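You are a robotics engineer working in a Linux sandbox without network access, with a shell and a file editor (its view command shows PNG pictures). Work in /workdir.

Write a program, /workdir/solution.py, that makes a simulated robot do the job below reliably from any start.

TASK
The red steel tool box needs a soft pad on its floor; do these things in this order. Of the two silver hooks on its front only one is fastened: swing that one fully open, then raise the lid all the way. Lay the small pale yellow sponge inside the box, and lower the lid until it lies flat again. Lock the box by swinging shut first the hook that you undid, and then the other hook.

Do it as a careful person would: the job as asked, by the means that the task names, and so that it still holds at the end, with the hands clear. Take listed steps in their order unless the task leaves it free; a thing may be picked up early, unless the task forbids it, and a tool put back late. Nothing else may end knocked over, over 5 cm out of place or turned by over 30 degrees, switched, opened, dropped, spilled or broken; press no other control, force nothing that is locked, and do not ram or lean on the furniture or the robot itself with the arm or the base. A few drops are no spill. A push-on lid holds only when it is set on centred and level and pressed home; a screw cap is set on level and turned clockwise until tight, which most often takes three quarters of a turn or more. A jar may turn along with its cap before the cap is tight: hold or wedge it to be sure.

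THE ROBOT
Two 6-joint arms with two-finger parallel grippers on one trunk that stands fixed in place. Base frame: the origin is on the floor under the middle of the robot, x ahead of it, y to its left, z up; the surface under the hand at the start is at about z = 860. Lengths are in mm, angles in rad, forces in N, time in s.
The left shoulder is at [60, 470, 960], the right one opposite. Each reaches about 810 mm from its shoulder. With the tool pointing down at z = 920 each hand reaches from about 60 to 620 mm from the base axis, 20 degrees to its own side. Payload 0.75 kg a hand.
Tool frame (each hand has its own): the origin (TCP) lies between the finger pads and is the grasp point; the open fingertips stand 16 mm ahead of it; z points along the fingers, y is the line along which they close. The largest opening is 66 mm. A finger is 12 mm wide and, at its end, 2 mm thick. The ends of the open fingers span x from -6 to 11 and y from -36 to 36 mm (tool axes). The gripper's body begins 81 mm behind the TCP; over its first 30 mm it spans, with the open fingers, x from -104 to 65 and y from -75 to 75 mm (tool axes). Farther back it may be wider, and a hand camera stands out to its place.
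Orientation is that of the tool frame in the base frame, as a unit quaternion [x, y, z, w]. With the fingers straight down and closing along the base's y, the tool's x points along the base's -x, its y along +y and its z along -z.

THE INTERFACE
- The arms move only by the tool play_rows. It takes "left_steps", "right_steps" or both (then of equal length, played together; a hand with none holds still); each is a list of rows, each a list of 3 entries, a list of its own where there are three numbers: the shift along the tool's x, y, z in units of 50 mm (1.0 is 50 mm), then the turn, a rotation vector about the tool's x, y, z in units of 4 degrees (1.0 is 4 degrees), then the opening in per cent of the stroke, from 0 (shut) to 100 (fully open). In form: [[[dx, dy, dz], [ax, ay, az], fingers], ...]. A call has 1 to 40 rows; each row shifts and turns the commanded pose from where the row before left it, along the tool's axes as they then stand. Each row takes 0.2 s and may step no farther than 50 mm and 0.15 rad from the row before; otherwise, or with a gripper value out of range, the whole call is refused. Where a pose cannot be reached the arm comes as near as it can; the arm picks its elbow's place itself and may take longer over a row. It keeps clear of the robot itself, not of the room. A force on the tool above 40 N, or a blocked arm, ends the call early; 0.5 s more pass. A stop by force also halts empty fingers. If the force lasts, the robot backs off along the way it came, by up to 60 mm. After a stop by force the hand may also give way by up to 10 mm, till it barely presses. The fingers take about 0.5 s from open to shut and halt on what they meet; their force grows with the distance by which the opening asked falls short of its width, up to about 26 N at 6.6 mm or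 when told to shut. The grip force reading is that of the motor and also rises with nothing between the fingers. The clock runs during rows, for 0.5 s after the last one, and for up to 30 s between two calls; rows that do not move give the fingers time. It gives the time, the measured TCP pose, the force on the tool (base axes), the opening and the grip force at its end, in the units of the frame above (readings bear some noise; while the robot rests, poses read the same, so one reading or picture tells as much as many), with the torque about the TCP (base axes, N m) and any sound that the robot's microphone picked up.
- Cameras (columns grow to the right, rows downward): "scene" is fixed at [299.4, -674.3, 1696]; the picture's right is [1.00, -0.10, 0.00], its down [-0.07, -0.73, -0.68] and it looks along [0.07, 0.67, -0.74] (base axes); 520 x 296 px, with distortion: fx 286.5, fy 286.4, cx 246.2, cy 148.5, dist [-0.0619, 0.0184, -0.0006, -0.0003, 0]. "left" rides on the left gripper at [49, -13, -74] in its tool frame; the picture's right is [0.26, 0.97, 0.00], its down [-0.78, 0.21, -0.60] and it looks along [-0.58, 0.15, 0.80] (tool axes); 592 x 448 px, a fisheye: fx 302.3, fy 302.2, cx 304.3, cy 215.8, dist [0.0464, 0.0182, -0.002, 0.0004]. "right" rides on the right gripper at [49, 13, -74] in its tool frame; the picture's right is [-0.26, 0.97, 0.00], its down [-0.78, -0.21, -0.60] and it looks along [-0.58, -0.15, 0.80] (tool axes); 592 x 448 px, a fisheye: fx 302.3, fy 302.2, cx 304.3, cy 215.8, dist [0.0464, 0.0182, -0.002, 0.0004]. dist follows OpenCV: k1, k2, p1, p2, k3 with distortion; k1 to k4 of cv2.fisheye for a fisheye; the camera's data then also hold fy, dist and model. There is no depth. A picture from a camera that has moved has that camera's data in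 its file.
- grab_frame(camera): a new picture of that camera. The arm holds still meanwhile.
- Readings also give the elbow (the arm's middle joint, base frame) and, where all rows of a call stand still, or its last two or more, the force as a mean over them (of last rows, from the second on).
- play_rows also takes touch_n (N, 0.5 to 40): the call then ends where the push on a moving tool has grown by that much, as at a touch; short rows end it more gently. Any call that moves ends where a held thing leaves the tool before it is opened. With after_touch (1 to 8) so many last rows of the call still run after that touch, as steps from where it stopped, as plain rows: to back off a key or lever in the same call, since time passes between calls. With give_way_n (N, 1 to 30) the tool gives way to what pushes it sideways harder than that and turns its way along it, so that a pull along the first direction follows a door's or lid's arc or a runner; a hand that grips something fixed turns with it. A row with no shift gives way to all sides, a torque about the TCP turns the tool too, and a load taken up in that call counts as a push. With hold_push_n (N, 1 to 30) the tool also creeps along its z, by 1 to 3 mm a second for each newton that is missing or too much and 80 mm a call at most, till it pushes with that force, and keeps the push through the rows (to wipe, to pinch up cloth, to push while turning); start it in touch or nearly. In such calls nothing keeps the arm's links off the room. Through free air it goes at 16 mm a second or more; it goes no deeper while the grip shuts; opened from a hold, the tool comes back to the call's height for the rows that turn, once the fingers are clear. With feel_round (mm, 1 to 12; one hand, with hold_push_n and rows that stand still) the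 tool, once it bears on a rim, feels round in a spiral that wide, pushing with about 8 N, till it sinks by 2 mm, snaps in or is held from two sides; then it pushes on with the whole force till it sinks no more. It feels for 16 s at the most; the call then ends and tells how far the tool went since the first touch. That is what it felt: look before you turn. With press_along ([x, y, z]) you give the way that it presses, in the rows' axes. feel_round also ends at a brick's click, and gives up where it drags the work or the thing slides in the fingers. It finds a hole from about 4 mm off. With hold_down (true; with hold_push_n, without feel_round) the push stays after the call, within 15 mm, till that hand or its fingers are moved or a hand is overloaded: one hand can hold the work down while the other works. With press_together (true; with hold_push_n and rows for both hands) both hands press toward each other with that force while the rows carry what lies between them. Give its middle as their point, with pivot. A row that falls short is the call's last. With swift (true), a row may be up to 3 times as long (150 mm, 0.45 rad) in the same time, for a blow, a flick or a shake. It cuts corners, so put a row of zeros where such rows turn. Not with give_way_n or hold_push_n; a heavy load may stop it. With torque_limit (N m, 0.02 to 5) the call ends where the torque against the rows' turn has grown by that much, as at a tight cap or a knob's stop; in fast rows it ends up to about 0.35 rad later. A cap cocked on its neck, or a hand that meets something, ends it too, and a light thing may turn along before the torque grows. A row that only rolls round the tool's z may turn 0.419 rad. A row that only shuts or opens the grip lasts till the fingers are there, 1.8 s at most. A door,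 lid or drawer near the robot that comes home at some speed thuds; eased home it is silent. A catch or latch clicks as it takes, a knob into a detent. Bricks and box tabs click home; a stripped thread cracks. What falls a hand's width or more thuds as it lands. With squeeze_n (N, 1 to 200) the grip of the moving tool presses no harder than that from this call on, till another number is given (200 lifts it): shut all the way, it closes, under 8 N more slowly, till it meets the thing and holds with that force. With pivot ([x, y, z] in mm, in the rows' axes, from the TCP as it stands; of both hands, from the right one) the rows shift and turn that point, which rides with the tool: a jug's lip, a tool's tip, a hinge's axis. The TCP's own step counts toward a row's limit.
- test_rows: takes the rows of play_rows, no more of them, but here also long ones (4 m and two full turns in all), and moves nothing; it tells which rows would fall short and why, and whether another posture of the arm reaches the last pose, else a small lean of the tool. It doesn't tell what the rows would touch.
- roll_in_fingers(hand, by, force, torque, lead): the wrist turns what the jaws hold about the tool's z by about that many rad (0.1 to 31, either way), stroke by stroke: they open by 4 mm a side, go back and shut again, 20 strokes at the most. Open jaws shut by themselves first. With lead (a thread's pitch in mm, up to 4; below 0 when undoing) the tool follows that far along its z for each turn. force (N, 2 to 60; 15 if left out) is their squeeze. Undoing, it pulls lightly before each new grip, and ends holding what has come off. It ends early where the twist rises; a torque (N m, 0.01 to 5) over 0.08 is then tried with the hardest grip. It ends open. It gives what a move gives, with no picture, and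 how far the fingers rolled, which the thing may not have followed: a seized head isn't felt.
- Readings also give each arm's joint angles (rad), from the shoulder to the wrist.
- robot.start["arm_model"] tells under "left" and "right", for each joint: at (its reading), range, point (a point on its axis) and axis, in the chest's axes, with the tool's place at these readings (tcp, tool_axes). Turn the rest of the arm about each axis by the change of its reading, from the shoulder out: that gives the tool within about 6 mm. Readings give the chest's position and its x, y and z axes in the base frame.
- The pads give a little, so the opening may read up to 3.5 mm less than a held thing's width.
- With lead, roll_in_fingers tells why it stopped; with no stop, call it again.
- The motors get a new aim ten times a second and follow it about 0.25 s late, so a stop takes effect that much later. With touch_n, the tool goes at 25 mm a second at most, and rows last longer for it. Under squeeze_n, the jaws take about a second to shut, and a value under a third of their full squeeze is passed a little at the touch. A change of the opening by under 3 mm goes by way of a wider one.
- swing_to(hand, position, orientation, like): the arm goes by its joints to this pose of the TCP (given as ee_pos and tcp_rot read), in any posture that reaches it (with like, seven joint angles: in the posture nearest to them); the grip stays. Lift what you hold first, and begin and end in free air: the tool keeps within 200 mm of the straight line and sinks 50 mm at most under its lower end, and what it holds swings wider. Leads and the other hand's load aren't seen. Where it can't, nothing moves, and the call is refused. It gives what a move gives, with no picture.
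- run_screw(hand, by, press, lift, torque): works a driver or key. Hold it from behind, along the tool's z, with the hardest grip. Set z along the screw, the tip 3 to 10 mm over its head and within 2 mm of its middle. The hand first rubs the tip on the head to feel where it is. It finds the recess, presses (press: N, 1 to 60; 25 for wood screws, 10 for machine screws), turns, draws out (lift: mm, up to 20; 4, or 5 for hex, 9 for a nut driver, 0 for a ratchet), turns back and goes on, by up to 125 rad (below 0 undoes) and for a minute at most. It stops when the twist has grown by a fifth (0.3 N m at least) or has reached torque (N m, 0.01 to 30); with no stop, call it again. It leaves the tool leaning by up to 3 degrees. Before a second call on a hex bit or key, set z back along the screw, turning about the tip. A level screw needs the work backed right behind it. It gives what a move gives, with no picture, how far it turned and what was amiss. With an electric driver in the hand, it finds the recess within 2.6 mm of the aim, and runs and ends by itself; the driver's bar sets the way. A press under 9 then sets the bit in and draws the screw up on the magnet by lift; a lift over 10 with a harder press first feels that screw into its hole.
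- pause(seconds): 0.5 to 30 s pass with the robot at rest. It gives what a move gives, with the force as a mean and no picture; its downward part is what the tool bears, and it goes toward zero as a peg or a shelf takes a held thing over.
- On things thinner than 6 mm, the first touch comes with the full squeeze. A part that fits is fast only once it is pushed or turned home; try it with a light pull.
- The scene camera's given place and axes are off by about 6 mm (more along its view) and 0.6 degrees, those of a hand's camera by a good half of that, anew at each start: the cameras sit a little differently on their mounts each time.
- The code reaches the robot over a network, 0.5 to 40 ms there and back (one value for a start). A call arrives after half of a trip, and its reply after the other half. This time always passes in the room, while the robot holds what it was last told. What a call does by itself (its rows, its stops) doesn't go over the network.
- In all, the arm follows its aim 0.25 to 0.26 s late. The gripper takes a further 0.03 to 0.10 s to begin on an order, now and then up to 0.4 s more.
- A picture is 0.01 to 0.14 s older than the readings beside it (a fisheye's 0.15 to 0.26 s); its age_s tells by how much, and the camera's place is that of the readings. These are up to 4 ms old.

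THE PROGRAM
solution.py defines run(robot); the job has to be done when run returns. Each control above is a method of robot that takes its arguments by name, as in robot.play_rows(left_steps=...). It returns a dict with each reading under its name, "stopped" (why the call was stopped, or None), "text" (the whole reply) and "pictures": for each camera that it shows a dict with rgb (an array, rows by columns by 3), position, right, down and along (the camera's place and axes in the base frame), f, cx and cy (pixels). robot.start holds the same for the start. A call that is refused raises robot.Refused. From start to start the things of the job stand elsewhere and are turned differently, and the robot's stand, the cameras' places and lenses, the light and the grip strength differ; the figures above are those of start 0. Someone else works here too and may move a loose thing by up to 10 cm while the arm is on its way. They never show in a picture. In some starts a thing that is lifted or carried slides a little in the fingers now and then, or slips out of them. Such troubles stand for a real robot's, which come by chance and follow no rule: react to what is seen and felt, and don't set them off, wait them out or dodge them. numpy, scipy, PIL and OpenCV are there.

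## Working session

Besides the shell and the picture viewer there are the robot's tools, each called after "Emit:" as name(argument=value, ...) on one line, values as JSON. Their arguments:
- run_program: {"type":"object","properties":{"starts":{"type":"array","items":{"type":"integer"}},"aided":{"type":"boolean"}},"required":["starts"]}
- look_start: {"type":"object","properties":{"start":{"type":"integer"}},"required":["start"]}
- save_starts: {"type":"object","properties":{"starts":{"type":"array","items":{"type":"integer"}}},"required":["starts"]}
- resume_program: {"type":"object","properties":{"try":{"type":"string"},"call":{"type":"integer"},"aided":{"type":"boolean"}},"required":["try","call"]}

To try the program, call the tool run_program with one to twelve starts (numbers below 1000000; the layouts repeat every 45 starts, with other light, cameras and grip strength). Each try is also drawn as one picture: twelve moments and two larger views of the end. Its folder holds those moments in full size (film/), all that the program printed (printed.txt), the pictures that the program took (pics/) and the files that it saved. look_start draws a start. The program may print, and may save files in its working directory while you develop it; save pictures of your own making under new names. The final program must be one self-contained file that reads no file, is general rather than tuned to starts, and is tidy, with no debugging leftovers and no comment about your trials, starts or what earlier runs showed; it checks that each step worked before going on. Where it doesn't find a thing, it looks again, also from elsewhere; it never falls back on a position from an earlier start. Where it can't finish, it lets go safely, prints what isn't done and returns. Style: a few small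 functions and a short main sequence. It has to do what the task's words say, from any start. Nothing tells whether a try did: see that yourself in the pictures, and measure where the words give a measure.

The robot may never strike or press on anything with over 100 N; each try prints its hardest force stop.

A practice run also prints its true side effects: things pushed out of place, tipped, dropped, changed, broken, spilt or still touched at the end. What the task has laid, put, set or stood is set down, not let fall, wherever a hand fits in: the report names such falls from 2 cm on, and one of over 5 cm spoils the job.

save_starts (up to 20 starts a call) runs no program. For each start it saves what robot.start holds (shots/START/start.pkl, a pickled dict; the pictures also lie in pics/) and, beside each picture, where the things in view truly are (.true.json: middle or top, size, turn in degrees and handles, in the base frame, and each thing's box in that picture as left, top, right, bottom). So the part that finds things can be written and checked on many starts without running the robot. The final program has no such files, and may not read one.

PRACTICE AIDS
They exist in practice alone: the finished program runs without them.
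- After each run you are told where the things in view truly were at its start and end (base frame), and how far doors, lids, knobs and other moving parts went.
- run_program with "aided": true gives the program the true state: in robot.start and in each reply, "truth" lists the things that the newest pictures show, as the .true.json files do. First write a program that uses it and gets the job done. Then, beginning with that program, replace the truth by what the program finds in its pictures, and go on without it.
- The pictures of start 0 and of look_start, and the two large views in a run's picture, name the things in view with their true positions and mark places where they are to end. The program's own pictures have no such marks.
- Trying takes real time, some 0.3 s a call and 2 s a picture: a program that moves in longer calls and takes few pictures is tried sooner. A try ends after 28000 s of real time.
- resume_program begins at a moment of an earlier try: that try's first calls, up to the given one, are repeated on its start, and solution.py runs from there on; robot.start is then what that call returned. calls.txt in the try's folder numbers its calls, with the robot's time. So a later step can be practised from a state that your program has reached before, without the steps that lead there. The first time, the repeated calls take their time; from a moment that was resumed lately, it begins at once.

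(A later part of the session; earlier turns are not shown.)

```bash
cd /workdir; cat > tab.py <<'E'
import json,pickle,numpy as np,sys
for s in range(50):
    try: t=json.load(open(f'shots/{s}/pics/000_scene.true.json'))
    except: continue
    T={x['name']:x for x in t['things']}
    st=pickle.load(open(f'shots/{s}/start.pkl','rb'))
    b=T['tool box']; sp=T.get('waxing sponge',{})
    L=T.get('left tool box latch',{});R=T.get('right tool box latch',{})
    c=np.array(sp.get('corners',np.zeros((4,3))))
    print(s,b['centre'],b['size'],b['yaw'],'L',L.get('now'),'R',R.get('now'),'sp',sp.get('centre'),np.round(np.linalg.norm(c[0]-c[1])),np.round(np.linalg.norm(c[1]-c[2])),np.round(np.degrees(np.arctan2(*(c[1]-c[0])[1::-1]))),sp.get('top_z'),st['right_ee_pos'],st['left_ee_pos'],[ (k,v['centre']) for k,v in T.items() if 'tool box' not in k and 'sponge' not in k])
E
python3 tab.py
```

```text
0 [472.0, -103.0, 922.0] [400.0, 209.0, 124.0] -100.0 L 0.0 R 60.0 sp [350.0, -370.0, 874.0] 65.0 45.0 100.0 888.0 [242.5, -159.1, 1215.6] [300.6, 469.8, 1158.0] [('steel bench block', [530.0, 470.0, 870.0]), ('wooden vee block', [515.0, 330.0, 876.0])]
1 [456.0, -96.0, 922.0] [400.0, 209.0, 124.0] 97.0 L 0.0 R 60.0 sp [350.0, -370.0, 874.0] 65.0 45.0 100.0 888.0 [289.7, -204.3, 1216.3] [300.8, 469.5, 1158.1] [('steel bench block', [530.0, 470.0, 870.0]), ('wooden vee block', [515.0, 330.0, 876.0]), ('drill chuck', [527.0, -531.0, 1058.0])]
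2 [468.0, 111.0, 922.0] [400.0, 209.0, 124.0] -87.0 L 0.0 R 60.0 sp [350.0, -170.0, 874.0] 65.0 45.0 101.0 888.0 [300.4, -470.3, 1158.6] [286.8, 209.2, 1217.0] [('drill direction switch', [509.0, -429.0, 1024.0]), ('cordless drill', [514.0, -429.0, 998.0]), ('drill trigger', [517.0, -407.0, 1015.0]), ('drill chuck', [528.0, -331.0, 1058.0]), ('drill battery', [514.0, -424.0, 884.0]), ('drill battery release latch', [522.0, -368.0, 886.0]), ('ball-peen hammer', [532.0, -698.0, 873.0])]
3 [504.0, 94.0, 922.0] [400.0, 209.0, 124.0] -73.0 L 0.0 R 60.0 sp [400.0, -220.0, 874.0] 65.0 45.0 101.0 888.0 [300.8, -470.5, 1158.3] [300.6, 469.8, 1157.9] [('drill direction switch', [559.0, -479.0, 1024.0]), ('cordless drill', [564.0, -479.0, 998.0]), ('drill trigger', [567.0, -457.0, 1015.0]), ('drill chuck', [578.0, -381.0, 1058.0]), ('drill battery', [564.0, -474.0, 884.0]), ('drill battery release latch', [572.0, -418.0, 886.0]), ('wooden vee block', [565.0, 480.0, 876.0]), ('steel bench block', [580.0, 620.0, 870.0]), ('ball-peen hammer', [582.0, -748.0, 873.0])]
4 [475.0, 133.0, 922.0] [400.0, 209.0, 124.0] -90.0 L 0.0 R 60.0 sp [350.0, -170.0, 874.0] 65.0 45.0 101.0 888.0 [300.4, -469.9, 1158.4] [271.0, 228.6, 1217.4] [('drill direction switch', [509.0, -429.0, 1024.0]), ('cordless drill', [514.0, -429.0, 998.0]), ('drill trigger', [517.0, -407.0, 1015.0]), ('drill chuck', [528.0, -331.0, 1058.0]), ('drill battery', [514.0, -424.0, 884.0]), ('drill battery release latch', [522.0, -368.0, 886.0]), ('ball-peen hammer', [532.0, -698.0, 873.0])]
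5 [479.0, 104.0, 922.0] [400.0, 209.0, 124.0] -92.0 L 0.0 R 60.0 sp [350.0, -170.0, 874.0] 65.0 45.0 101.0 888.0 [300.3, -470.2, 1158.4] [285.2, 211.0, 1216.2] [('drill direction switch', [509.0, -429.0, 1024.0]), ('cordless drill', [514.0, -429.0, 998.0]), ('drill trigger', [517.0, -407.0, 1015.0]), ('drill chuck', [528.0, -331.0, 1058.0]), ('drill battery', [514.0, -424.0, 884.0]), ('drill battery release latch', [522.0, -368.0, 886.0]), ('ball-peen hammer', [532.0, -698.0, 873.0])]
6 [486.0, 130.0, 922.0] [400.0, 209.0, 124.0] -87.0 L 0.0 R 60.0 sp [350.0, -120.0, 874.0] 65.0 45.0 101.0 888.0 [300.6, -470.2, 1158.7] [265.1, 236.2, 1217.0] [('drill direction switch', [509.0, -379.0, 1024.0]), ('cordless drill', [514.0, -379.0, 998.0]), ('drill chuck', [528.0, -281.0, 1058.0]), ('drill battery', [514.0, -374.0, 884.0]), ('ball-peen hammer', [532.0, -648.0, 873.0]), ('drill battery release latch', [522.0, -318.0, 886.0])]
7 [471.0, -53.0, 922.0] [400.0, 209.0, 124.0] 98.0 L 0.0 R 60.0 sp [350.0, -370.0, 874.0] 65.0 45.0 101.0 888.0 [300.4, -469.5, 1158.5] [300.2, 469.7, 1158.4] [('drill chuck', [528.0, -531.0, 1058.0]), ('drill trigger', [517.0, -607.0, 1015.0]), ('drill direction switch', [509.0, -629.0, 1024.0]), ('cordless drill', [514.0, -629.0, 998.0]), ('drill battery release latch', [522.0, -568.0, 886.0]), ('steel bench block', [530.0, 470.0, 870.0]), ('drill battery', [514.0, -624.0, 884.0]), ('wooden vee block', [515.0, 330.0, 876.0]), ('centre punch', [595.0, -485.0, 865.0])]
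8 [468.0, 124.0, 922.0] [400.0, 209.0, 124.0] -92.0 L 0.0 R 60.0 sp [350.0, -170.0, 874.0] 65.0 45.0 101.0 888.0 [300.5, -470.5, 1158.5] [279.6, 218.5, 1216.8] [('drill direction switch', [509.0, -429.0, 1024.0]), ('cordless drill', [514.0, -429.0, 998.0]), ('drill trigger', [517.0, -407.0, 1015.0]), ('drill chuck', [528.0, -331.0, 1058.0]), ('drill battery', [514.0, -424.0, 884.0]), ('drill battery release latch', [522.0, -368.0, 886.0]), ('ball-peen hammer', [532.0, -698.0, 873.0])]
9 [581.0, -40.0, 922.0] [400.0, 209.0, 124.0] 94.0 L 0.0 R 60.0 sp [450.0, -370.0, 874.0] 65.0 45.0 101.0 888.0 [300.7, -470.4, 1157.9] [300.5, 470.5, 1157.6] [('drill chuck', [628.0, -531.0, 1058.0]), ('drill direction switch', [609.0, -629.0, 1024.0]), ('drill trigger', [617.0, -607.0, 1015.0]), ('cordless drill', [614.0, -629.0, 998.0]), ('drill battery release latch', [622.0, -568.0, 886.0]), ('steel bench block', [630.0, 470.0, 870.0]), ('drill battery', [614.0, -624.0, 884.0]), ('wooden vee block', [615.0, 330.0, 876.0])]
10 [520.0, 58.0, 922.0] [400.0, 209.0, 124.0] 82.0 L 0.0 R 60.0 sp [400.0, -220.0, 874.0] 65.0 45.0 101.0 888.0 [300.6, -469.9, 1158.4] [300.0, 470.5, 1158.3] [('drill direction switch', [559.0, -479.0, 1024.0]), ('cordless drill', [564.0, -479.0, 998.0]), ('drill trigger', [567.0, -457.0, 1015.0]), ('drill chuck', [578.0, -381.0, 1058.0]), ('drill battery', [564.0, -474.0, 884.0]), ('drill battery release latch', [572.0, -418.0, 886.0]), ('wooden vee block', [565.0, 480.0, 876.0]), ('steel bench block', [580.0, 620.0, 870.0]), ('ball-peen hammer', [582.0, -748.0, 873.0])]
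11 [521.0, -14.0, 922.0] [400.0, 209.0, 124.0] 81.0 L 0.0 R 60.0 sp [400.0, -320.0, 874.0] 65.0 45.0 101.0 888.0 [300.4, -469.9, 1157.9] [300.4, 470.5, 1157.7] [('drill chuck', [578.0, -481.0, 1058.0]), ('drill direction switch', [559.0, -579.0, 1024.0]), ('drill trigger', [567.0, -557.0, 1015.0]), ('cordless drill', [564.0, -579.0, 998.0]), ('drill battery release latch', [572.0, -518.0, 886.0]), ('drill battery', [564.0, -574.0, 884.0]), ('wooden vee block', [565.0, 380.0, 876.0]), ('steel bench block', [580.0, 520.0, 870.0])]
12 [472.0, -86.0, 922.0] [400.0, 209.0, 124.0] -81.0 L 0.0 R 60.0 sp [350.0, -370.0, 874.0] 65.0 45.0 100.0 888.0 [282.5, -214.3, 1216.9] [300.3, 469.7, 1158.2] [('steel bench block', [530.0, 470.0, 870.0]), ('wooden vee block', [515.0, 330.0, 876.0]), ('drill chuck', [527.0, -531.0, 1058.0])]
13 [456.0, 151.0, 922.0] [400.0, 209.0, 124.0] -75.0 L 0.0 R 60.0 sp [350.0, -170.0, 874.0] 65.0 45.0 101.0 888.0 [300.5, -470.2, 1158.4] [301.1, 290.8, 1217.7] [('drill direction switch', [509.0, -429.0, 1024.0]), ('cordless drill', [514.0, -429.0, 998.0]), ('drill trigger', [517.0, -407.0, 1015.0]), ('drill chuck', [528.0, -331.0, 1058.0]), ('drill battery', [514.0, -424.0, 884.0]), ('drill battery release latch', [522.0, -368.0, 886.0]), ('ball-peen hammer', [532.0, -698.0, 873.0])]
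14 [469.0, 82.0, 922.0] [400.0, 209.0, 124.0] -81.0 L 0.0 R 60.0 sp [350.0, -170.0, 874.0] 65.0 45.0 101.0 888.0 [300.4, -470.2, 1158.2] [300.2, 470.2, 1158.2] [('drill direction switch', [509.0, -429.0, 1024.0]), ('cordless drill', [514.0, -429.0, 998.0]), ('drill trigger', [517.0, -407.0, 1015.0]), ('drill chuck', [528.0, -331.0, 1058.0]), ('drill battery', [514.0, -424.0, 884.0]), ('wooden vee block', [515.0, 530.0, 876.0]), ('drill battery release latch', [522.0, -368.0, 886.0]), ('ball-peen hammer', [532.0, -698.0, 873.0]), ('steel bench block', [530.0, 670.0, 870.0])]
15 [478.0, 83.0, 922.0] [400.0, 209.0, 124.0] 87.0 L 0.0 R 60.0 sp [350.0, -170.0, 874.0] 65.0 45.0 101.0 888.0 [300.0, -469.8, 1158.2] [291.4, 201.8, 1216.3] [('drill direction switch', [509.0, -429.0, 1024.0]), ('cordless drill', [514.0, -429.0, 998.0]), ('drill trigger', [517.0, -407.0, 1015.0]), ('drill chuck', [528.0, -331.0, 1058.0]), ('drill battery', [514.0, -424.0, 884.0]), ('drill battery release latch', [522.0, -368.0, 886.0]), ('ball-peen hammer', [532.0, -698.0, 873.0])]
16 [483.0, -92.0, 922.0] [400.0, 209.0, 124.0] 95.0 L 0.0 R 60.0 sp [350.0, -370.0, 874.0] 65.0 45.0 101.0 888.0 [300.6, -470.2, 1158.1] [300.4, 470.1, 1158.0] [('drill chuck', [528.0, -531.0, 1058.0]), ('drill trigger', [517.0, -607.0, 1015.0]), ('drill direction switch', [509.0, -629.0, 1024.0]), ('cordless drill', [514.0, -629.0, 998.0]), ('drill battery release latch', [522.0, -568.0, 886.0]), ('steel bench block', [530.0, 470.0, 870.0]), ('drill battery', [514.0, -624.0, 884.0]), ('wooden vee block', [515.0, 330.0, 876.0]), ('centre punch', [595.0, -485.0, 865.0])]
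17 [514.0, -58.0, 922.0] [400.0, 209.0, 124.0] 98.0 L 0.0 R 60.0 sp [400.0, -320.0, 874.0] 65.0 45.0 101.0 888.0 [300.1, -469.9, 1157.8] [300.4, 470.0, 1158.0] [('drill chuck', [578.0, -481.0, 1058.0]), ('drill direction switch', [559.0, -579.0, 1024.0]), ('drill trigger', [567.0, -557.0, 1015.0]), ('cordless drill', [564.0, -579.0, 998.0]), ('drill battery release latch', [572.0, -518.0, 886.0]), ('drill battery', [564.0, -574.0, 884.0]), ('wooden vee block', [565.0, 380.0, 876.0]), ('steel bench block', [580.0, 520.0, 870.0])]
18 [460.0, 59.0, 922.0] [400.0, 209.0, 124.0] -85.0 L 0.0 R 60.0 sp [350.0, -270.0, 874.0] 65.0 45.0 101.0 888.0 [300.6, -470.3, 1158.1] [300.5, 469.9, 1157.7] [('drill chuck', [528.0, -431.0, 1058.0]), ('drill direction switch', [509.0, -529.0, 1024.0]), ('drill trigger', [517.0, -507.0, 1015.0]), ('cordless drill', [514.0, -529.0, 998.0]), ('drill battery release latch', [522.0, -468.0, 886.0]), ('drill battery', [514.0, -524.0, 884.0]), ('wooden vee block', [515.0, 430.0, 876.0]), ('steel bench block', [530.0, 570.0, 870.0]), ('centre punch', [595.0, -385.0, 865.0]), ('ball-peen hammer', [532.0, -798.0, 873.0])]
19 [490.0, -104.0, 922.0] [400.0, 209.0, 124.0] -90.0 L 0.0 R 60.0 sp [350.0, -270.0, 874.0] 65.0 45.0 101.0 888.0 [300.7, -470.0, 1157.8] [300.6, 470.3, 1158.1] [('drill chuck', [528.0, -431.0, 1058.0]), ('drill direction switch', [509.0, -529.0, 1024.0]), ('drill trigger', [517.0, -507.0, 1015.0]), ('cordless drill', [514.0, -529.0, 998.0]), ('drill battery release latch', [522.0, -468.0, 886.0]), ('drill battery', [514.0, -524.0, 884.0]), ('wooden vee block', [515.0, 430.0, 876.0]), ('steel bench block', [530.0, 570.0, 870.0]), ('centre punch', [595.0, -385.0, 865.0]), ('ball-peen hammer', [532.0, -798.0, 873.0])]
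20 [481.0, -95.0, 922.0] [400.0, 209.0, 124.0] -96.0 L 0.0 R 60.0 sp [350.0, -370.0, 874.0] 65.0 45.0 100.0 888.0 [277.1, -220.4, 1217.2] [300.4, 470.2, 1157.4] [('steel bench block', [530.0, 470.0, 870.0]), ('wooden vee block', [515.0, 330.0, 876.0]), ('drill chuck', [527.0, -531.0, 1058.0])]
21 [450.0, 96.0, 922.0] [400.0, 209.0, 124.0] -77.0 L 0.0 R 60.0 sp [350.0, -170.0, 874.0] 65.0 45.0 101.0 888.0 [300.4, -469.9, 1158.0] [300.2, 470.4, 1158.0] [('drill direction switch', [509.0, -429.0, 1024.0]), ('cordless drill', [514.0, -429.0, 998.0]), ('drill trigger', [517.0, -407.0, 1015.0]), ('drill chuck', [528.0, -331.0, 1058.0]), ('drill battery', [514.0, -424.0, 884.0]), ('wooden vee block', [515.0, 530.0, 876.0]), ('drill battery release latch', [522.0, -368.0, 886.0]), ('ball-peen hammer', [532.0, -698.0, 873.0]), ('steel bench block', [530.0, 670.0, 870.0])]
22 [530.0, 16.0, 922.0] [400.0, 209.0, 124.0] 84.0 L 0.0 R 60.0 sp [400.0, -320.0, 874.0] 65.0 45.0 101.0 888.0 [300.3, -469.9, 1158.4] [300.5, 469.5, 1158.2] [('drill chuck', [578.0, -481.0, 1058.0]), ('drill direction switch', [559.0, -579.0, 1024.0]), ('drill trigger', [567.0, -557.0, 1015.0]), ('cordless drill', [564.0, -579.0, 998.0]), ('drill battery release latch', [572.0, -518.0, 886.0]), ('drill battery', [564.0, -574.0, 884.0]), ('wooden vee block', [565.0, 380.0, 876.0]), ('steel bench block', [580.0, 520.0, 870.0])]
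23 [477.0, 120.0, 922.0] [400.0, 209.0, 124.0] 99.0 L 0.0 R 60.0 sp [350.0, -170.0, 874.0] 65.0 45.0 101.0 888.0 [300.7, -469.9, 1157.8] [307.0, 284.5, 1216.9] [('drill direction switch', [509.0, -429.0, 1024.0]), ('cordless drill', [514.0, -429.0, 998.0]), ('drill trigger', [517.0, -407.0, 1015.0]), ('drill chuck', [528.0, -331.0, 1058.0]), ('drill battery', [514.0, -424.0, 884.0]), ('drill battery release latch', [522.0, -368.0, 886.0]), ('ball-peen hammer', [532.0, -698.0, 873.0])]
24 [538.0, -54.0, 922.0] [400.0, 209.0, 124.0] 93.0 L 0.0 R 60.0 sp [400.0, -320.0, 874.0] 65.0 45.0 101.0 888.0 [300.6, -470.1, 1158.2] [300.5, 469.7, 1158.1] [('drill chuck', [578.0, -481.0, 1058.0]), ('drill direction switch', [559.0, -579.0, 1024.0]), ('drill trigger', [567.0, -557.0, 1015.0]), ('cordless drill', [564.0, -579.0, 998.0]), ('drill battery release latch', [572.0, -518.0, 886.0]), ('drill battery', [564.0, -574.0, 884.0]), ('wooden vee block', [565.0, 380.0, 876.0]), ('steel bench block', [580.0, 520.0, 870.0])]
25 [470.0, 162.0, 922.0] [400.0, 209.0, 124.0] 96.0 L 0.0 R 60.0 sp [350.0, -120.0, 874.0] 65.0 45.0 101.0 888.0 [300.6, -470.0, 1158.3] [277.9, 220.6, 1217.0] [('cordless drill', [514.0, -379.0, 998.0]), ('drill chuck', [528.0, -281.0, 1058.0]), ('drill battery', [514.0, -374.0, 884.0]), ('ball-peen hammer', [532.0, -648.0, 873.0]), ('drill battery release latch', [522.0, -318.0, 886.0])]
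26 [456.0, 14.0, 922.0] [400.0, 209.0, 124.0] 84.0 L 0.0 R 60.0 sp [350.0, -270.0, 874.0] 65.0 45.0 101.0 888.0 [300.3, -470.3, 1158.3] [300.4, 469.8, 1158.1] [('drill chuck', [528.0, -431.0, 1058.0]), ('drill direction switch', [509.0, -529.0, 1024.0]), ('drill trigger', [517.0, -507.0, 1015.0]), ('cordless drill', [514.0, -529.0, 998.0]), ('drill battery release latch', [522.0, -468.0, 886.0]), ('drill battery', [514.0, -524.0, 884.0]), ('wooden vee block', [515.0, 430.0, 876.0]), ('steel bench block', [530.0, 570.0, 870.0]), ('centre punch', [595.0, -385.0, 865.0]), ('ball-peen hammer', [532.0, -798.0, 873.0])]
27 [449.0, -80.0, 922.0] [400.0, 209.0, 124.0] -97.0 L 0.0 R 60.0 sp [350.0, -370.0, 874.0] 65.0 45.0 100.0 888.0 [295.1, -196.8, 1216.1] [300.6, 470.0, 1157.6] [('steel bench block', [530.0, 470.0, 870.0]), ('wooden vee block', [515.0, 330.0, 876.0]), ('drill chuck', [527.0, -531.0, 1058.0])]
28 [480.0, 85.0, 922.0] [400.0, 209.0, 124.0] -89.0 L 0.0 R 60.0 sp [350.0, -170.0, 874.0] 65.0 45.0 101.0 888.0 [300.5, -470.1, 1158.1] [294.9, 197.1, 1215.7] [('drill direction switch', [509.0, -429.0, 1024.0]), ('cordless drill', [514.0, -429.0, 998.0]), ('drill trigger', [517.0, -407.0, 1015.0]), ('drill chuck', [528.0, -331.0, 1058.0]), ('drill battery', [514.0, -424.0, 884.0]), ('drill battery release latch', [522.0, -368.0, 886.0]), ('ball-peen hammer', [532.0, -698.0, 873.0])]
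29 [521.0, 134.0, 922.0] [400.0, 209.0, 124.0] -84.0 L 0.0 R 60.0 sp [400.0, -120.0, 874.0] 65.0 45.0 101.0 888.0 [300.1, -470.1, 1158.5] [271.1, 228.1, 1216.7] [('drill direction switch', [559.0, -379.0, 1024.0]), ('cordless drill', [564.0, -379.0, 998.0]), ('drill trigger', [567.0, -357.0, 1015.0]), ('drill chuck', [578.0, -281.0, 1058.0]), ('drill battery', [564.0, -374.0, 884.0]), ('ball-peen hammer', [582.0, -648.0, 873.0])]
30 [446.0, 124.0, 922.0] [400.0, 209.0, 124.0] 85.0 L 0.0 R 60.0 sp [350.0, -170.0, 874.0] 65.0 45.0 101.0 888.0 [300.8, -469.9, 1158.0] [280.7, 216.7, 1217.0] [('drill direction switch', [509.0, -429.0, 1024.0]), ('cordless drill', [514.0, -429.0, 998.0]), ('drill trigger', [517.0, -407.0, 1015.0]), ('drill chuck', [528.0, -331.0, 1058.0]), ('drill battery', [514.0, -424.0, 884.0]), ('ball-peen hammer', [532.0, -698.0, 873.0])]
31 [506.0, 68.0, 922.0] [400.0, 209.0, 124.0] -79.0 L 0.0 R 60.0 sp [400.0, -220.0, 874.0] 65.0 45.0 101.0 888.0 [300.5, -469.7, 1158.0] [300.2, 470.0, 1158.4] [('drill direction switch', [559.0, -479.0, 1024.0]), ('cordless drill', [564.0, -479.0, 998.0]), ('drill trigger', [567.0, -457.0, 1015.0]), ('drill chuck', [578.0, -381.0, 1058.0]), ('drill battery', [564.0, -474.0, 884.0]), ('drill battery release latch', [572.0, -418.0, 886.0]), ('wooden vee block', [565.0, 480.0, 876.0]), ('steel bench block', [580.0, 620.0, 870.0]), ('ball-peen hammer', [582.0, -748.0, 873.0])]
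32 [453.0, 122.0, 922.0] [400.0, 209.0, 124.0] -74.0 L 0.0 R 60.0 sp [350.0, -170.0, 874.0] 65.0 45.0 101.0 888.0 [300.5, -469.9, 1158.4] [276.4, 222.3, 1216.8] [('drill direction switch', [509.0, -429.0, 1024.0]), ('cordless drill', [514.0, -429.0, 998.0]), ('drill trigger', [517.0, -407.0, 1015.0]), ('drill chuck', [528.0, -331.0, 1058.0]), ('drill battery', [514.0, -424.0, 884.0]), ('ball-peen hammer', [532.0, -698.0, 873.0])]
33 [502.0, 95.0, 922.0] [400.0, 209.0, 124.0] -89.0 L 0.0 R 60.0 sp [350.0, -170.0, 874.0] 65.0 45.0 101.0 888.0 [300.4, -470.3, 1159.0] [283.4, 213.3, 1217.3] [('drill direction switch', [509.0, -429.0, 1024.0]), ('cordless drill', [514.0, -429.0, 998.0]), ('drill trigger', [517.0, -407.0, 1015.0]), ('drill chuck', [528.0, -331.0, 1058.0]), ('drill battery', [514.0, -424.0, 884.0]), ('drill battery release latch', [522.0, -368.0, 886.0]), ('ball-peen hammer', [532.0, -698.0, 873.0])]
34 [552.0, -9.0, 922.0] [400.0, 209.0, 124.0] 82.0 L 0.0 R 60.0 sp [450.0, -270.0, 874.0] 65.0 45.0 101.0 888.0 [300.5, -470.0, 1158.3] [300.6, 470.2, 1157.6] [('drill direction switch', [609.0, -529.0, 1024.0]), ('drill chuck', [628.0, -431.0, 1058.0]), ('drill trigger', [617.0, -507.0, 1015.0]), ('cordless drill', [614.0, -529.0, 998.0]), ('drill battery', [614.0, -524.0, 884.0]), ('drill battery release latch', [622.0, -468.0, 886.0]), ('wooden vee block', [615.0, 430.0, 876.0]), ('steel bench block', [630.0, 570.0, 870.0])]
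35 [478.0, 76.0, 922.0] [400.0, 209.0, 124.0] -89.0 L 0.0 R 60.0 sp [350.0, -270.0, 874.0] 65.0 45.0 101.0 888.0 [300.4, -469.6, 1158.4] [300.6, 470.5, 1158.1] [('drill chuck', [528.0, -431.0, 1058.0]), ('drill direction switch', [509.0, -529.0, 1024.0]), ('drill trigger', [517.0, -507.0, 1015.0]), ('cordless drill', [514.0, -529.0, 998.0]), ('drill battery release latch', [522.0, -468.0, 886.0]), ('drill battery', [514.0, -524.0, 884.0]), ('wooden vee block', [515.0, 430.0, 876.0]), ('steel bench block', [530.0, 570.0, 870.0]), ('centre punch', [595.0, -385.0, 865.0]), ('ball-peen hammer', [532.0, -798.0, 873.0])]
36 [484.0, 37.0, 922.0] [400.0, 209.0, 124.0] 83.0 L 0.0 R 60.0 sp [350.0, -220.0, 874.0] 65.0 45.0 101.0 888.0 [300.4, -470.3, 1158.4] [243.3, 158.6, 1215.7] [('drill direction switch', [509.0, -479.0, 1024.0]), ('cordless drill', [514.0, -479.0, 998.0]), ('drill trigger', [517.0, -457.0, 1015.0]), ('drill chuck', [528.0, -381.0, 1058.0]), ('drill battery', [514.0, -474.0, 884.0]), ('drill battery release latch', [522.0, -418.0, 886.0]), ('ball-peen hammer', [532.0, -748.0, 873.0]), ('centre punch', [595.0, -335.0, 865.0])]
37 [468.0, 116.0, 922.0] [400.0, 209.0, 124.0] -102.0 L 0.0 R 60.0 sp [350.0, -170.0, 874.0] 65.0 45.0 101.0 888.0 [300.4, -469.5, 1158.9] [300.6, 469.9, 1157.6] [('drill direction switch', [509.0, -429.0, 1024.0]), ('cordless drill', [514.0, -429.0, 998.0]), ('drill trigger', [517.0, -407.0, 1015.0]), ('drill chuck', [528.0, -331.0, 1058.0]), ('drill battery', [514.0, -424.0, 884.0]), ('wooden vee block', [515.0, 530.0, 876.0]), ('drill battery release latch', [522.0, -368.0, 886.0]), ('ball-peen hammer', [532.0, -698.0, 873.0]), ('steel bench block', [530.0, 670.0, 870.0])]
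38 [482.0, 107.0, 922.0] [400.0, 209.0, 124.0] -91.0 L 0.0 R 60.0 sp [350.0, -170.0, 874.0] 65.0 45.0 101.0 888.0 [300.5, -470.4, 1158.4] [292.1, 201.5, 1216.9] [('drill direction switch', [509.0, -429.0, 1024.0]), ('cordless drill', [514.0, -429.0, 998.0]), ('drill trigger', [517.0, -407.0, 1015.0]), ('drill chuck', [528.0, -331.0, 1058.0]), ('drill battery', [514.0, -424.0, 884.0]), ('ball-peen hammer', [532.0, -698.0, 873.0])]
39 [488.0, 116.0, 922.0] [400.0, 209.0, 124.0] -90.0 L 0.0 R 60.0 sp [350.0, -70.0, 874.0] 65.0 45.0 101.0 888.0 [300.7, -469.9, 1158.7] [270.0, 229.2, 1217.5] [('cordless drill', [514.0, -329.0, 998.0]), ('drill chuck', [528.0, -231.0, 1058.0]), ('ball-peen hammer', [532.0, -598.0, 873.0]), ('drill battery', [514.0, -324.0, 884.0]), ('drill battery release latch', [522.0, -268.0, 886.0]), ('soapstone stick', [620.0, -540.0, 862.0])]
40 [460.0, 128.0, 922.0] [400.0, 209.0, 124.0] 91.0 L 0.0 R 60.0 sp [350.0, -120.0, 874.0] 65.0 45.0 101.0 888.0 [300.5, -469.9, 1159.0] [295.3, 196.6, 1215.6] [('drill direction switch', [509.0, -379.0, 1024.0]), ('cordless drill', [514.0, -379.0, 998.0]), ('drill trigger', [517.0, -357.0, 1015.0]), ('drill chuck', [528.0, -281.0, 1058.0]), ('drill battery', [514.0, -374.0, 884.0]), ('ball-peen hammer', [532.0, -648.0, 873.0]), ('drill battery release latch', [522.0, -318.0, 886.0])]
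41 [524.0, -10.0, 922.0] [400.0, 209.0, 124.0] 89.0 L 0.0 R 60.0 sp [400.0, -320.0, 874.0] 65.0 45.0 101.0 888.0 [300.6, -470.5, 1157.9] [300.7, 470.3, 1158.2] [('drill chuck', [578.0, -481.0, 1058.0]), ('drill direction switch', [559.0, -579.0, 1024.0]), ('drill trigger', [567.0, -557.0, 1015.0]), ('cordless drill', [564.0, -579.0, 998.0]), ('drill battery release latch', [572.0, -518.0, 886.0]), ('drill battery', [564.0, -574.0, 884.0]), ('wooden vee block', [565.0, 380.0, 876.0]), ('steel bench block', [580.0, 520.0, 870.0])]
42 [472.0, 131.0, 922.0] [400.0, 209.0, 124.0] -89.0 L 0.0 R 60.0 sp [350.0, -120.0, 874.0] 65.0 45.0 101.0 888.0 [300.5, -470.0, 1158.2] [278.5, 219.1, 1216.7] [('drill direction switch', [509.0, -379.0, 1024.0]), ('cordless drill', [514.0, -379.0, 998.0]), ('drill trigger', [517.0, -357.0, 1015.0]), ('drill chuck', [528.0, -281.0, 1058.0]), ('drill battery', [514.0, -374.0, 884.0]), ('ball-peen hammer', [532.0, -648.0, 873.0]), ('drill battery release latch', [522.0, -318.0, 886.0])]
43 [446.0, -59.0, 922.0] [400.0, 209.0, 124.0] 110.0 L 0.0 R 60.0 sp [350.0, -370.0, 874.0] 65.0 45.0 101.0 888.0 [300.5, -470.0, 1158.5] [300.5, 470.0, 1157.9] [('drill chuck', [528.0, -531.0, 1058.0]), ('drill trigger', [517.0, -607.0, 1015.0]), ('drill direction switch', [509.0, -629.0, 1024.0]), ('cordless drill', [514.0, -629.0, 998.0]), ('drill battery release latch', [522.0, -568.0, 886.0]), ('steel bench block', [530.0, 470.0, 870.0]), ('drill battery', [514.0, -624.0, 884.0]), ('wooden vee block', [515.0, 330.0, 876.0]), ('centre punch', [595.0, -485.0, 865.0])]
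44 [493.0, 100.0, 922.0] [400.0, 209.0, 124.0] -90.0 L 0.0 R 60.0 sp [350.0, -170.0, 874.0] 65.0 45.0 101.0 888.0 [300.8, -470.1, 1158.4] [293.1, 199.2, 1216.9] [('drill direction switch', [509.0, -429.0, 1024.0]), ('cordless drill', [514.0, -429.0, 998.0]), ('drill trigger', [517.0, -407.0, 1015.0]), ('drill chuck', [528.0, -331.0, 1058.0]), ('drill battery', [514.0, -424.0, 884.0]), ('drill battery release latch', [522.0, -368.0, 886.0]), ('ball-peen hammer', [532.0, -698.0, 873.0])]
45 [472.0, -103.0, 922.0] [400.0, 209.0, 124.0] -100.0 L 0.0 R 60.0 sp [350.0, -370.0, 874.0] 65.0 45.0 100.0 888.0 [302.6, -288.8, 1217.5] [300.1, 469.6, 1157.9] [('drill chuck', [527.0, -531.0, 1058.0]), ('steel bench block', [530.0, 470.0, 870.0]), ('wooden vee block', [515.0, 330.0, 876.0]), ('drill trigger', [517.0, -607.0, 1015.0]), ('drill direction switch', [509.0, -629.0, 1024.0])]
46 [456.0, -96.0, 922.0] [400.0, 209.0, 124.0] 97.0 L 0.0 R 60.0 sp [350.0, -370.0, 874.0] 65.0 45.0 101.0 888.0 [300.6, -470.5, 1158.0] [300.6, 469.7, 1158.0] [('drill chuck', [528.0, -531.0, 1058.0]), ('drill trigger', [517.0, -607.0, 1015.0]), ('drill direction switch', [509.0, -629.0, 1024.0]), ('cordless drill', [514.0, -629.0, 998.0]), ('drill battery release latch', [522.0, -568.0, 886.0]), ('steel bench block', [530.0, 470.0, 870.0]), ('drill battery', [514.0, -624.0, 884.0]), ('wooden vee block', [515.0, 330.0, 876.0]), ('centre punch', [595.0, -485.0, 865.0])]
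47 [468.0, 111.0, 922.0] [400.0, 209.0, 124.0] -87.0 L 0.0 R 60.0 sp [350.0, -170.0, 874.0] 65.0 45.0 101.0 888.0 [300.6, -470.5, 1158.5] [300.7, 470.5, 1158.4] [('drill direction switch', [509.0, -429.0, 1024.0]), ('cordless drill', [514.0, -429.0, 998.0]), ('drill trigger', [517.0, -407.0, 1015.0]), ('drill chuck', [528.0, -331.0, 1058.0]), ('drill battery', [514.0, -424.0, 884.0]), ('wooden vee block', [515.0, 530.0, 876.0]), ('drill battery release latch', [522.0, -368.0, 886.0]), ('ball-peen hammer', [532.0, -698.0, 873.0]), ('steel bench block', [530.0, 670.0, 870.0])]
48 [504.0, 94.0, 922.0] [400.0, 209.0, 124.0] -73.0 L 0.0 R 60.0 sp [400.0, -220.0, 874.0] 65.0 45.0 101.0 888.0 [300.7, -470.5, 1158.3] [300.4, 469.8, 1157.7] [('drill direction switch', [559.0, -479.0, 1024.0]), ('cordless drill', [564.0, -479.0, 998.0]), ('drill trigger', [567.0, -457.0, 1015.0]), ('drill chuck', [578.0, -381.0, 1058.0]), ('drill battery', [564.0, -474.0, 884.0]), ('drill battery release latch', [572.0, -418.0, 886.0]), ('wooden vee block', [565.0, 480.0, 876.0]), ('steel bench block', [580.0, 620.0, 870.0]), ('ball-peen hammer', [582.0, -748.0, 873.0])]
49 [475.0, 133.0, 922.0] [400.0, 209.0, 124.0] -90.0 L 0.0 R 60.0 sp [350.0, -170.0, 874.0] 65.0 45.0 101.0 888.0 [300.5, -470.1, 1158.6] [300.2, 470.5, 1157.6] [('drill direction switch', [509.0, -429.0, 1024.0]), ('cordless drill', [514.0, -429.0, 998.0]), ('drill trigger', [517.0, -407.0, 1015.0]), ('drill chuck', [528.0, -331.0, 1058.0]), ('drill battery', [514.0, -424.0, 884.0]), ('wooden vee block', [515.0, 530.0, 876.0]), ('drill battery release latch', [522.0, -368.0, 886.0]), ('ball-peen hammer', [532.0, -698.0, 873.0]), ('steel bench block', [530.0, 670.0, 870.0])]
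```

```bash
cd /workdir; cat > sheet.py <<'E'
import cv2,sys,numpy as np
def sheet(files,out,cols=3,scale=1.0,labels=None):
    ims=[]
    for i,f in enumerate(files):
        im=cv2.imread(f) if isinstance(f,str) else f
        im=cv2.resize(im,None,fx=scale,fy=scale,interpolation=cv2.INTER_CUBIC if scale>1 else cv2.INTER_AREA)
        lab=labels[i] if labels else (f[-28:] if isinstance(f,str) else str(i))
        cv2.putText(im,lab,(3,14),cv2.FONT_HERSHEY_SIMPLEX,0.45,(0,255,255),1)
        ims.append(im)
    h=max(i.shape[0] for i in ims);w=max(i.shape[1] for i in ims)
    rows=(len(ims)+cols-1)//cols
    S=np.zeros((rows*h,cols*w,3),np.uint8)
    for i,im in enumerate(ims):
        r,c=divmod(i,cols);S[r*h:r*h+im.shape[0],c*w:c*w+im.shape[1]]=im
    cv2.imwrite(out,S)
if __name__=='__main__':
    sheet(sys.argv[4:],sys.argv[1],int(sys.argv[2]),float(sys.argv[3]))
E
ls shots/0/pics; python3 sheet.py /tmp/a.png 3 1 shots/{0,2,3,7,9,13,19,25,34,37,39,43}/pics/000_scene.png
```

```text
000_left.json
000_left.png
000_left.true.json
000_right.json
000_right.png
000_right.true.json
000_scene.json
000_scene.png
000_scene.true.json
```

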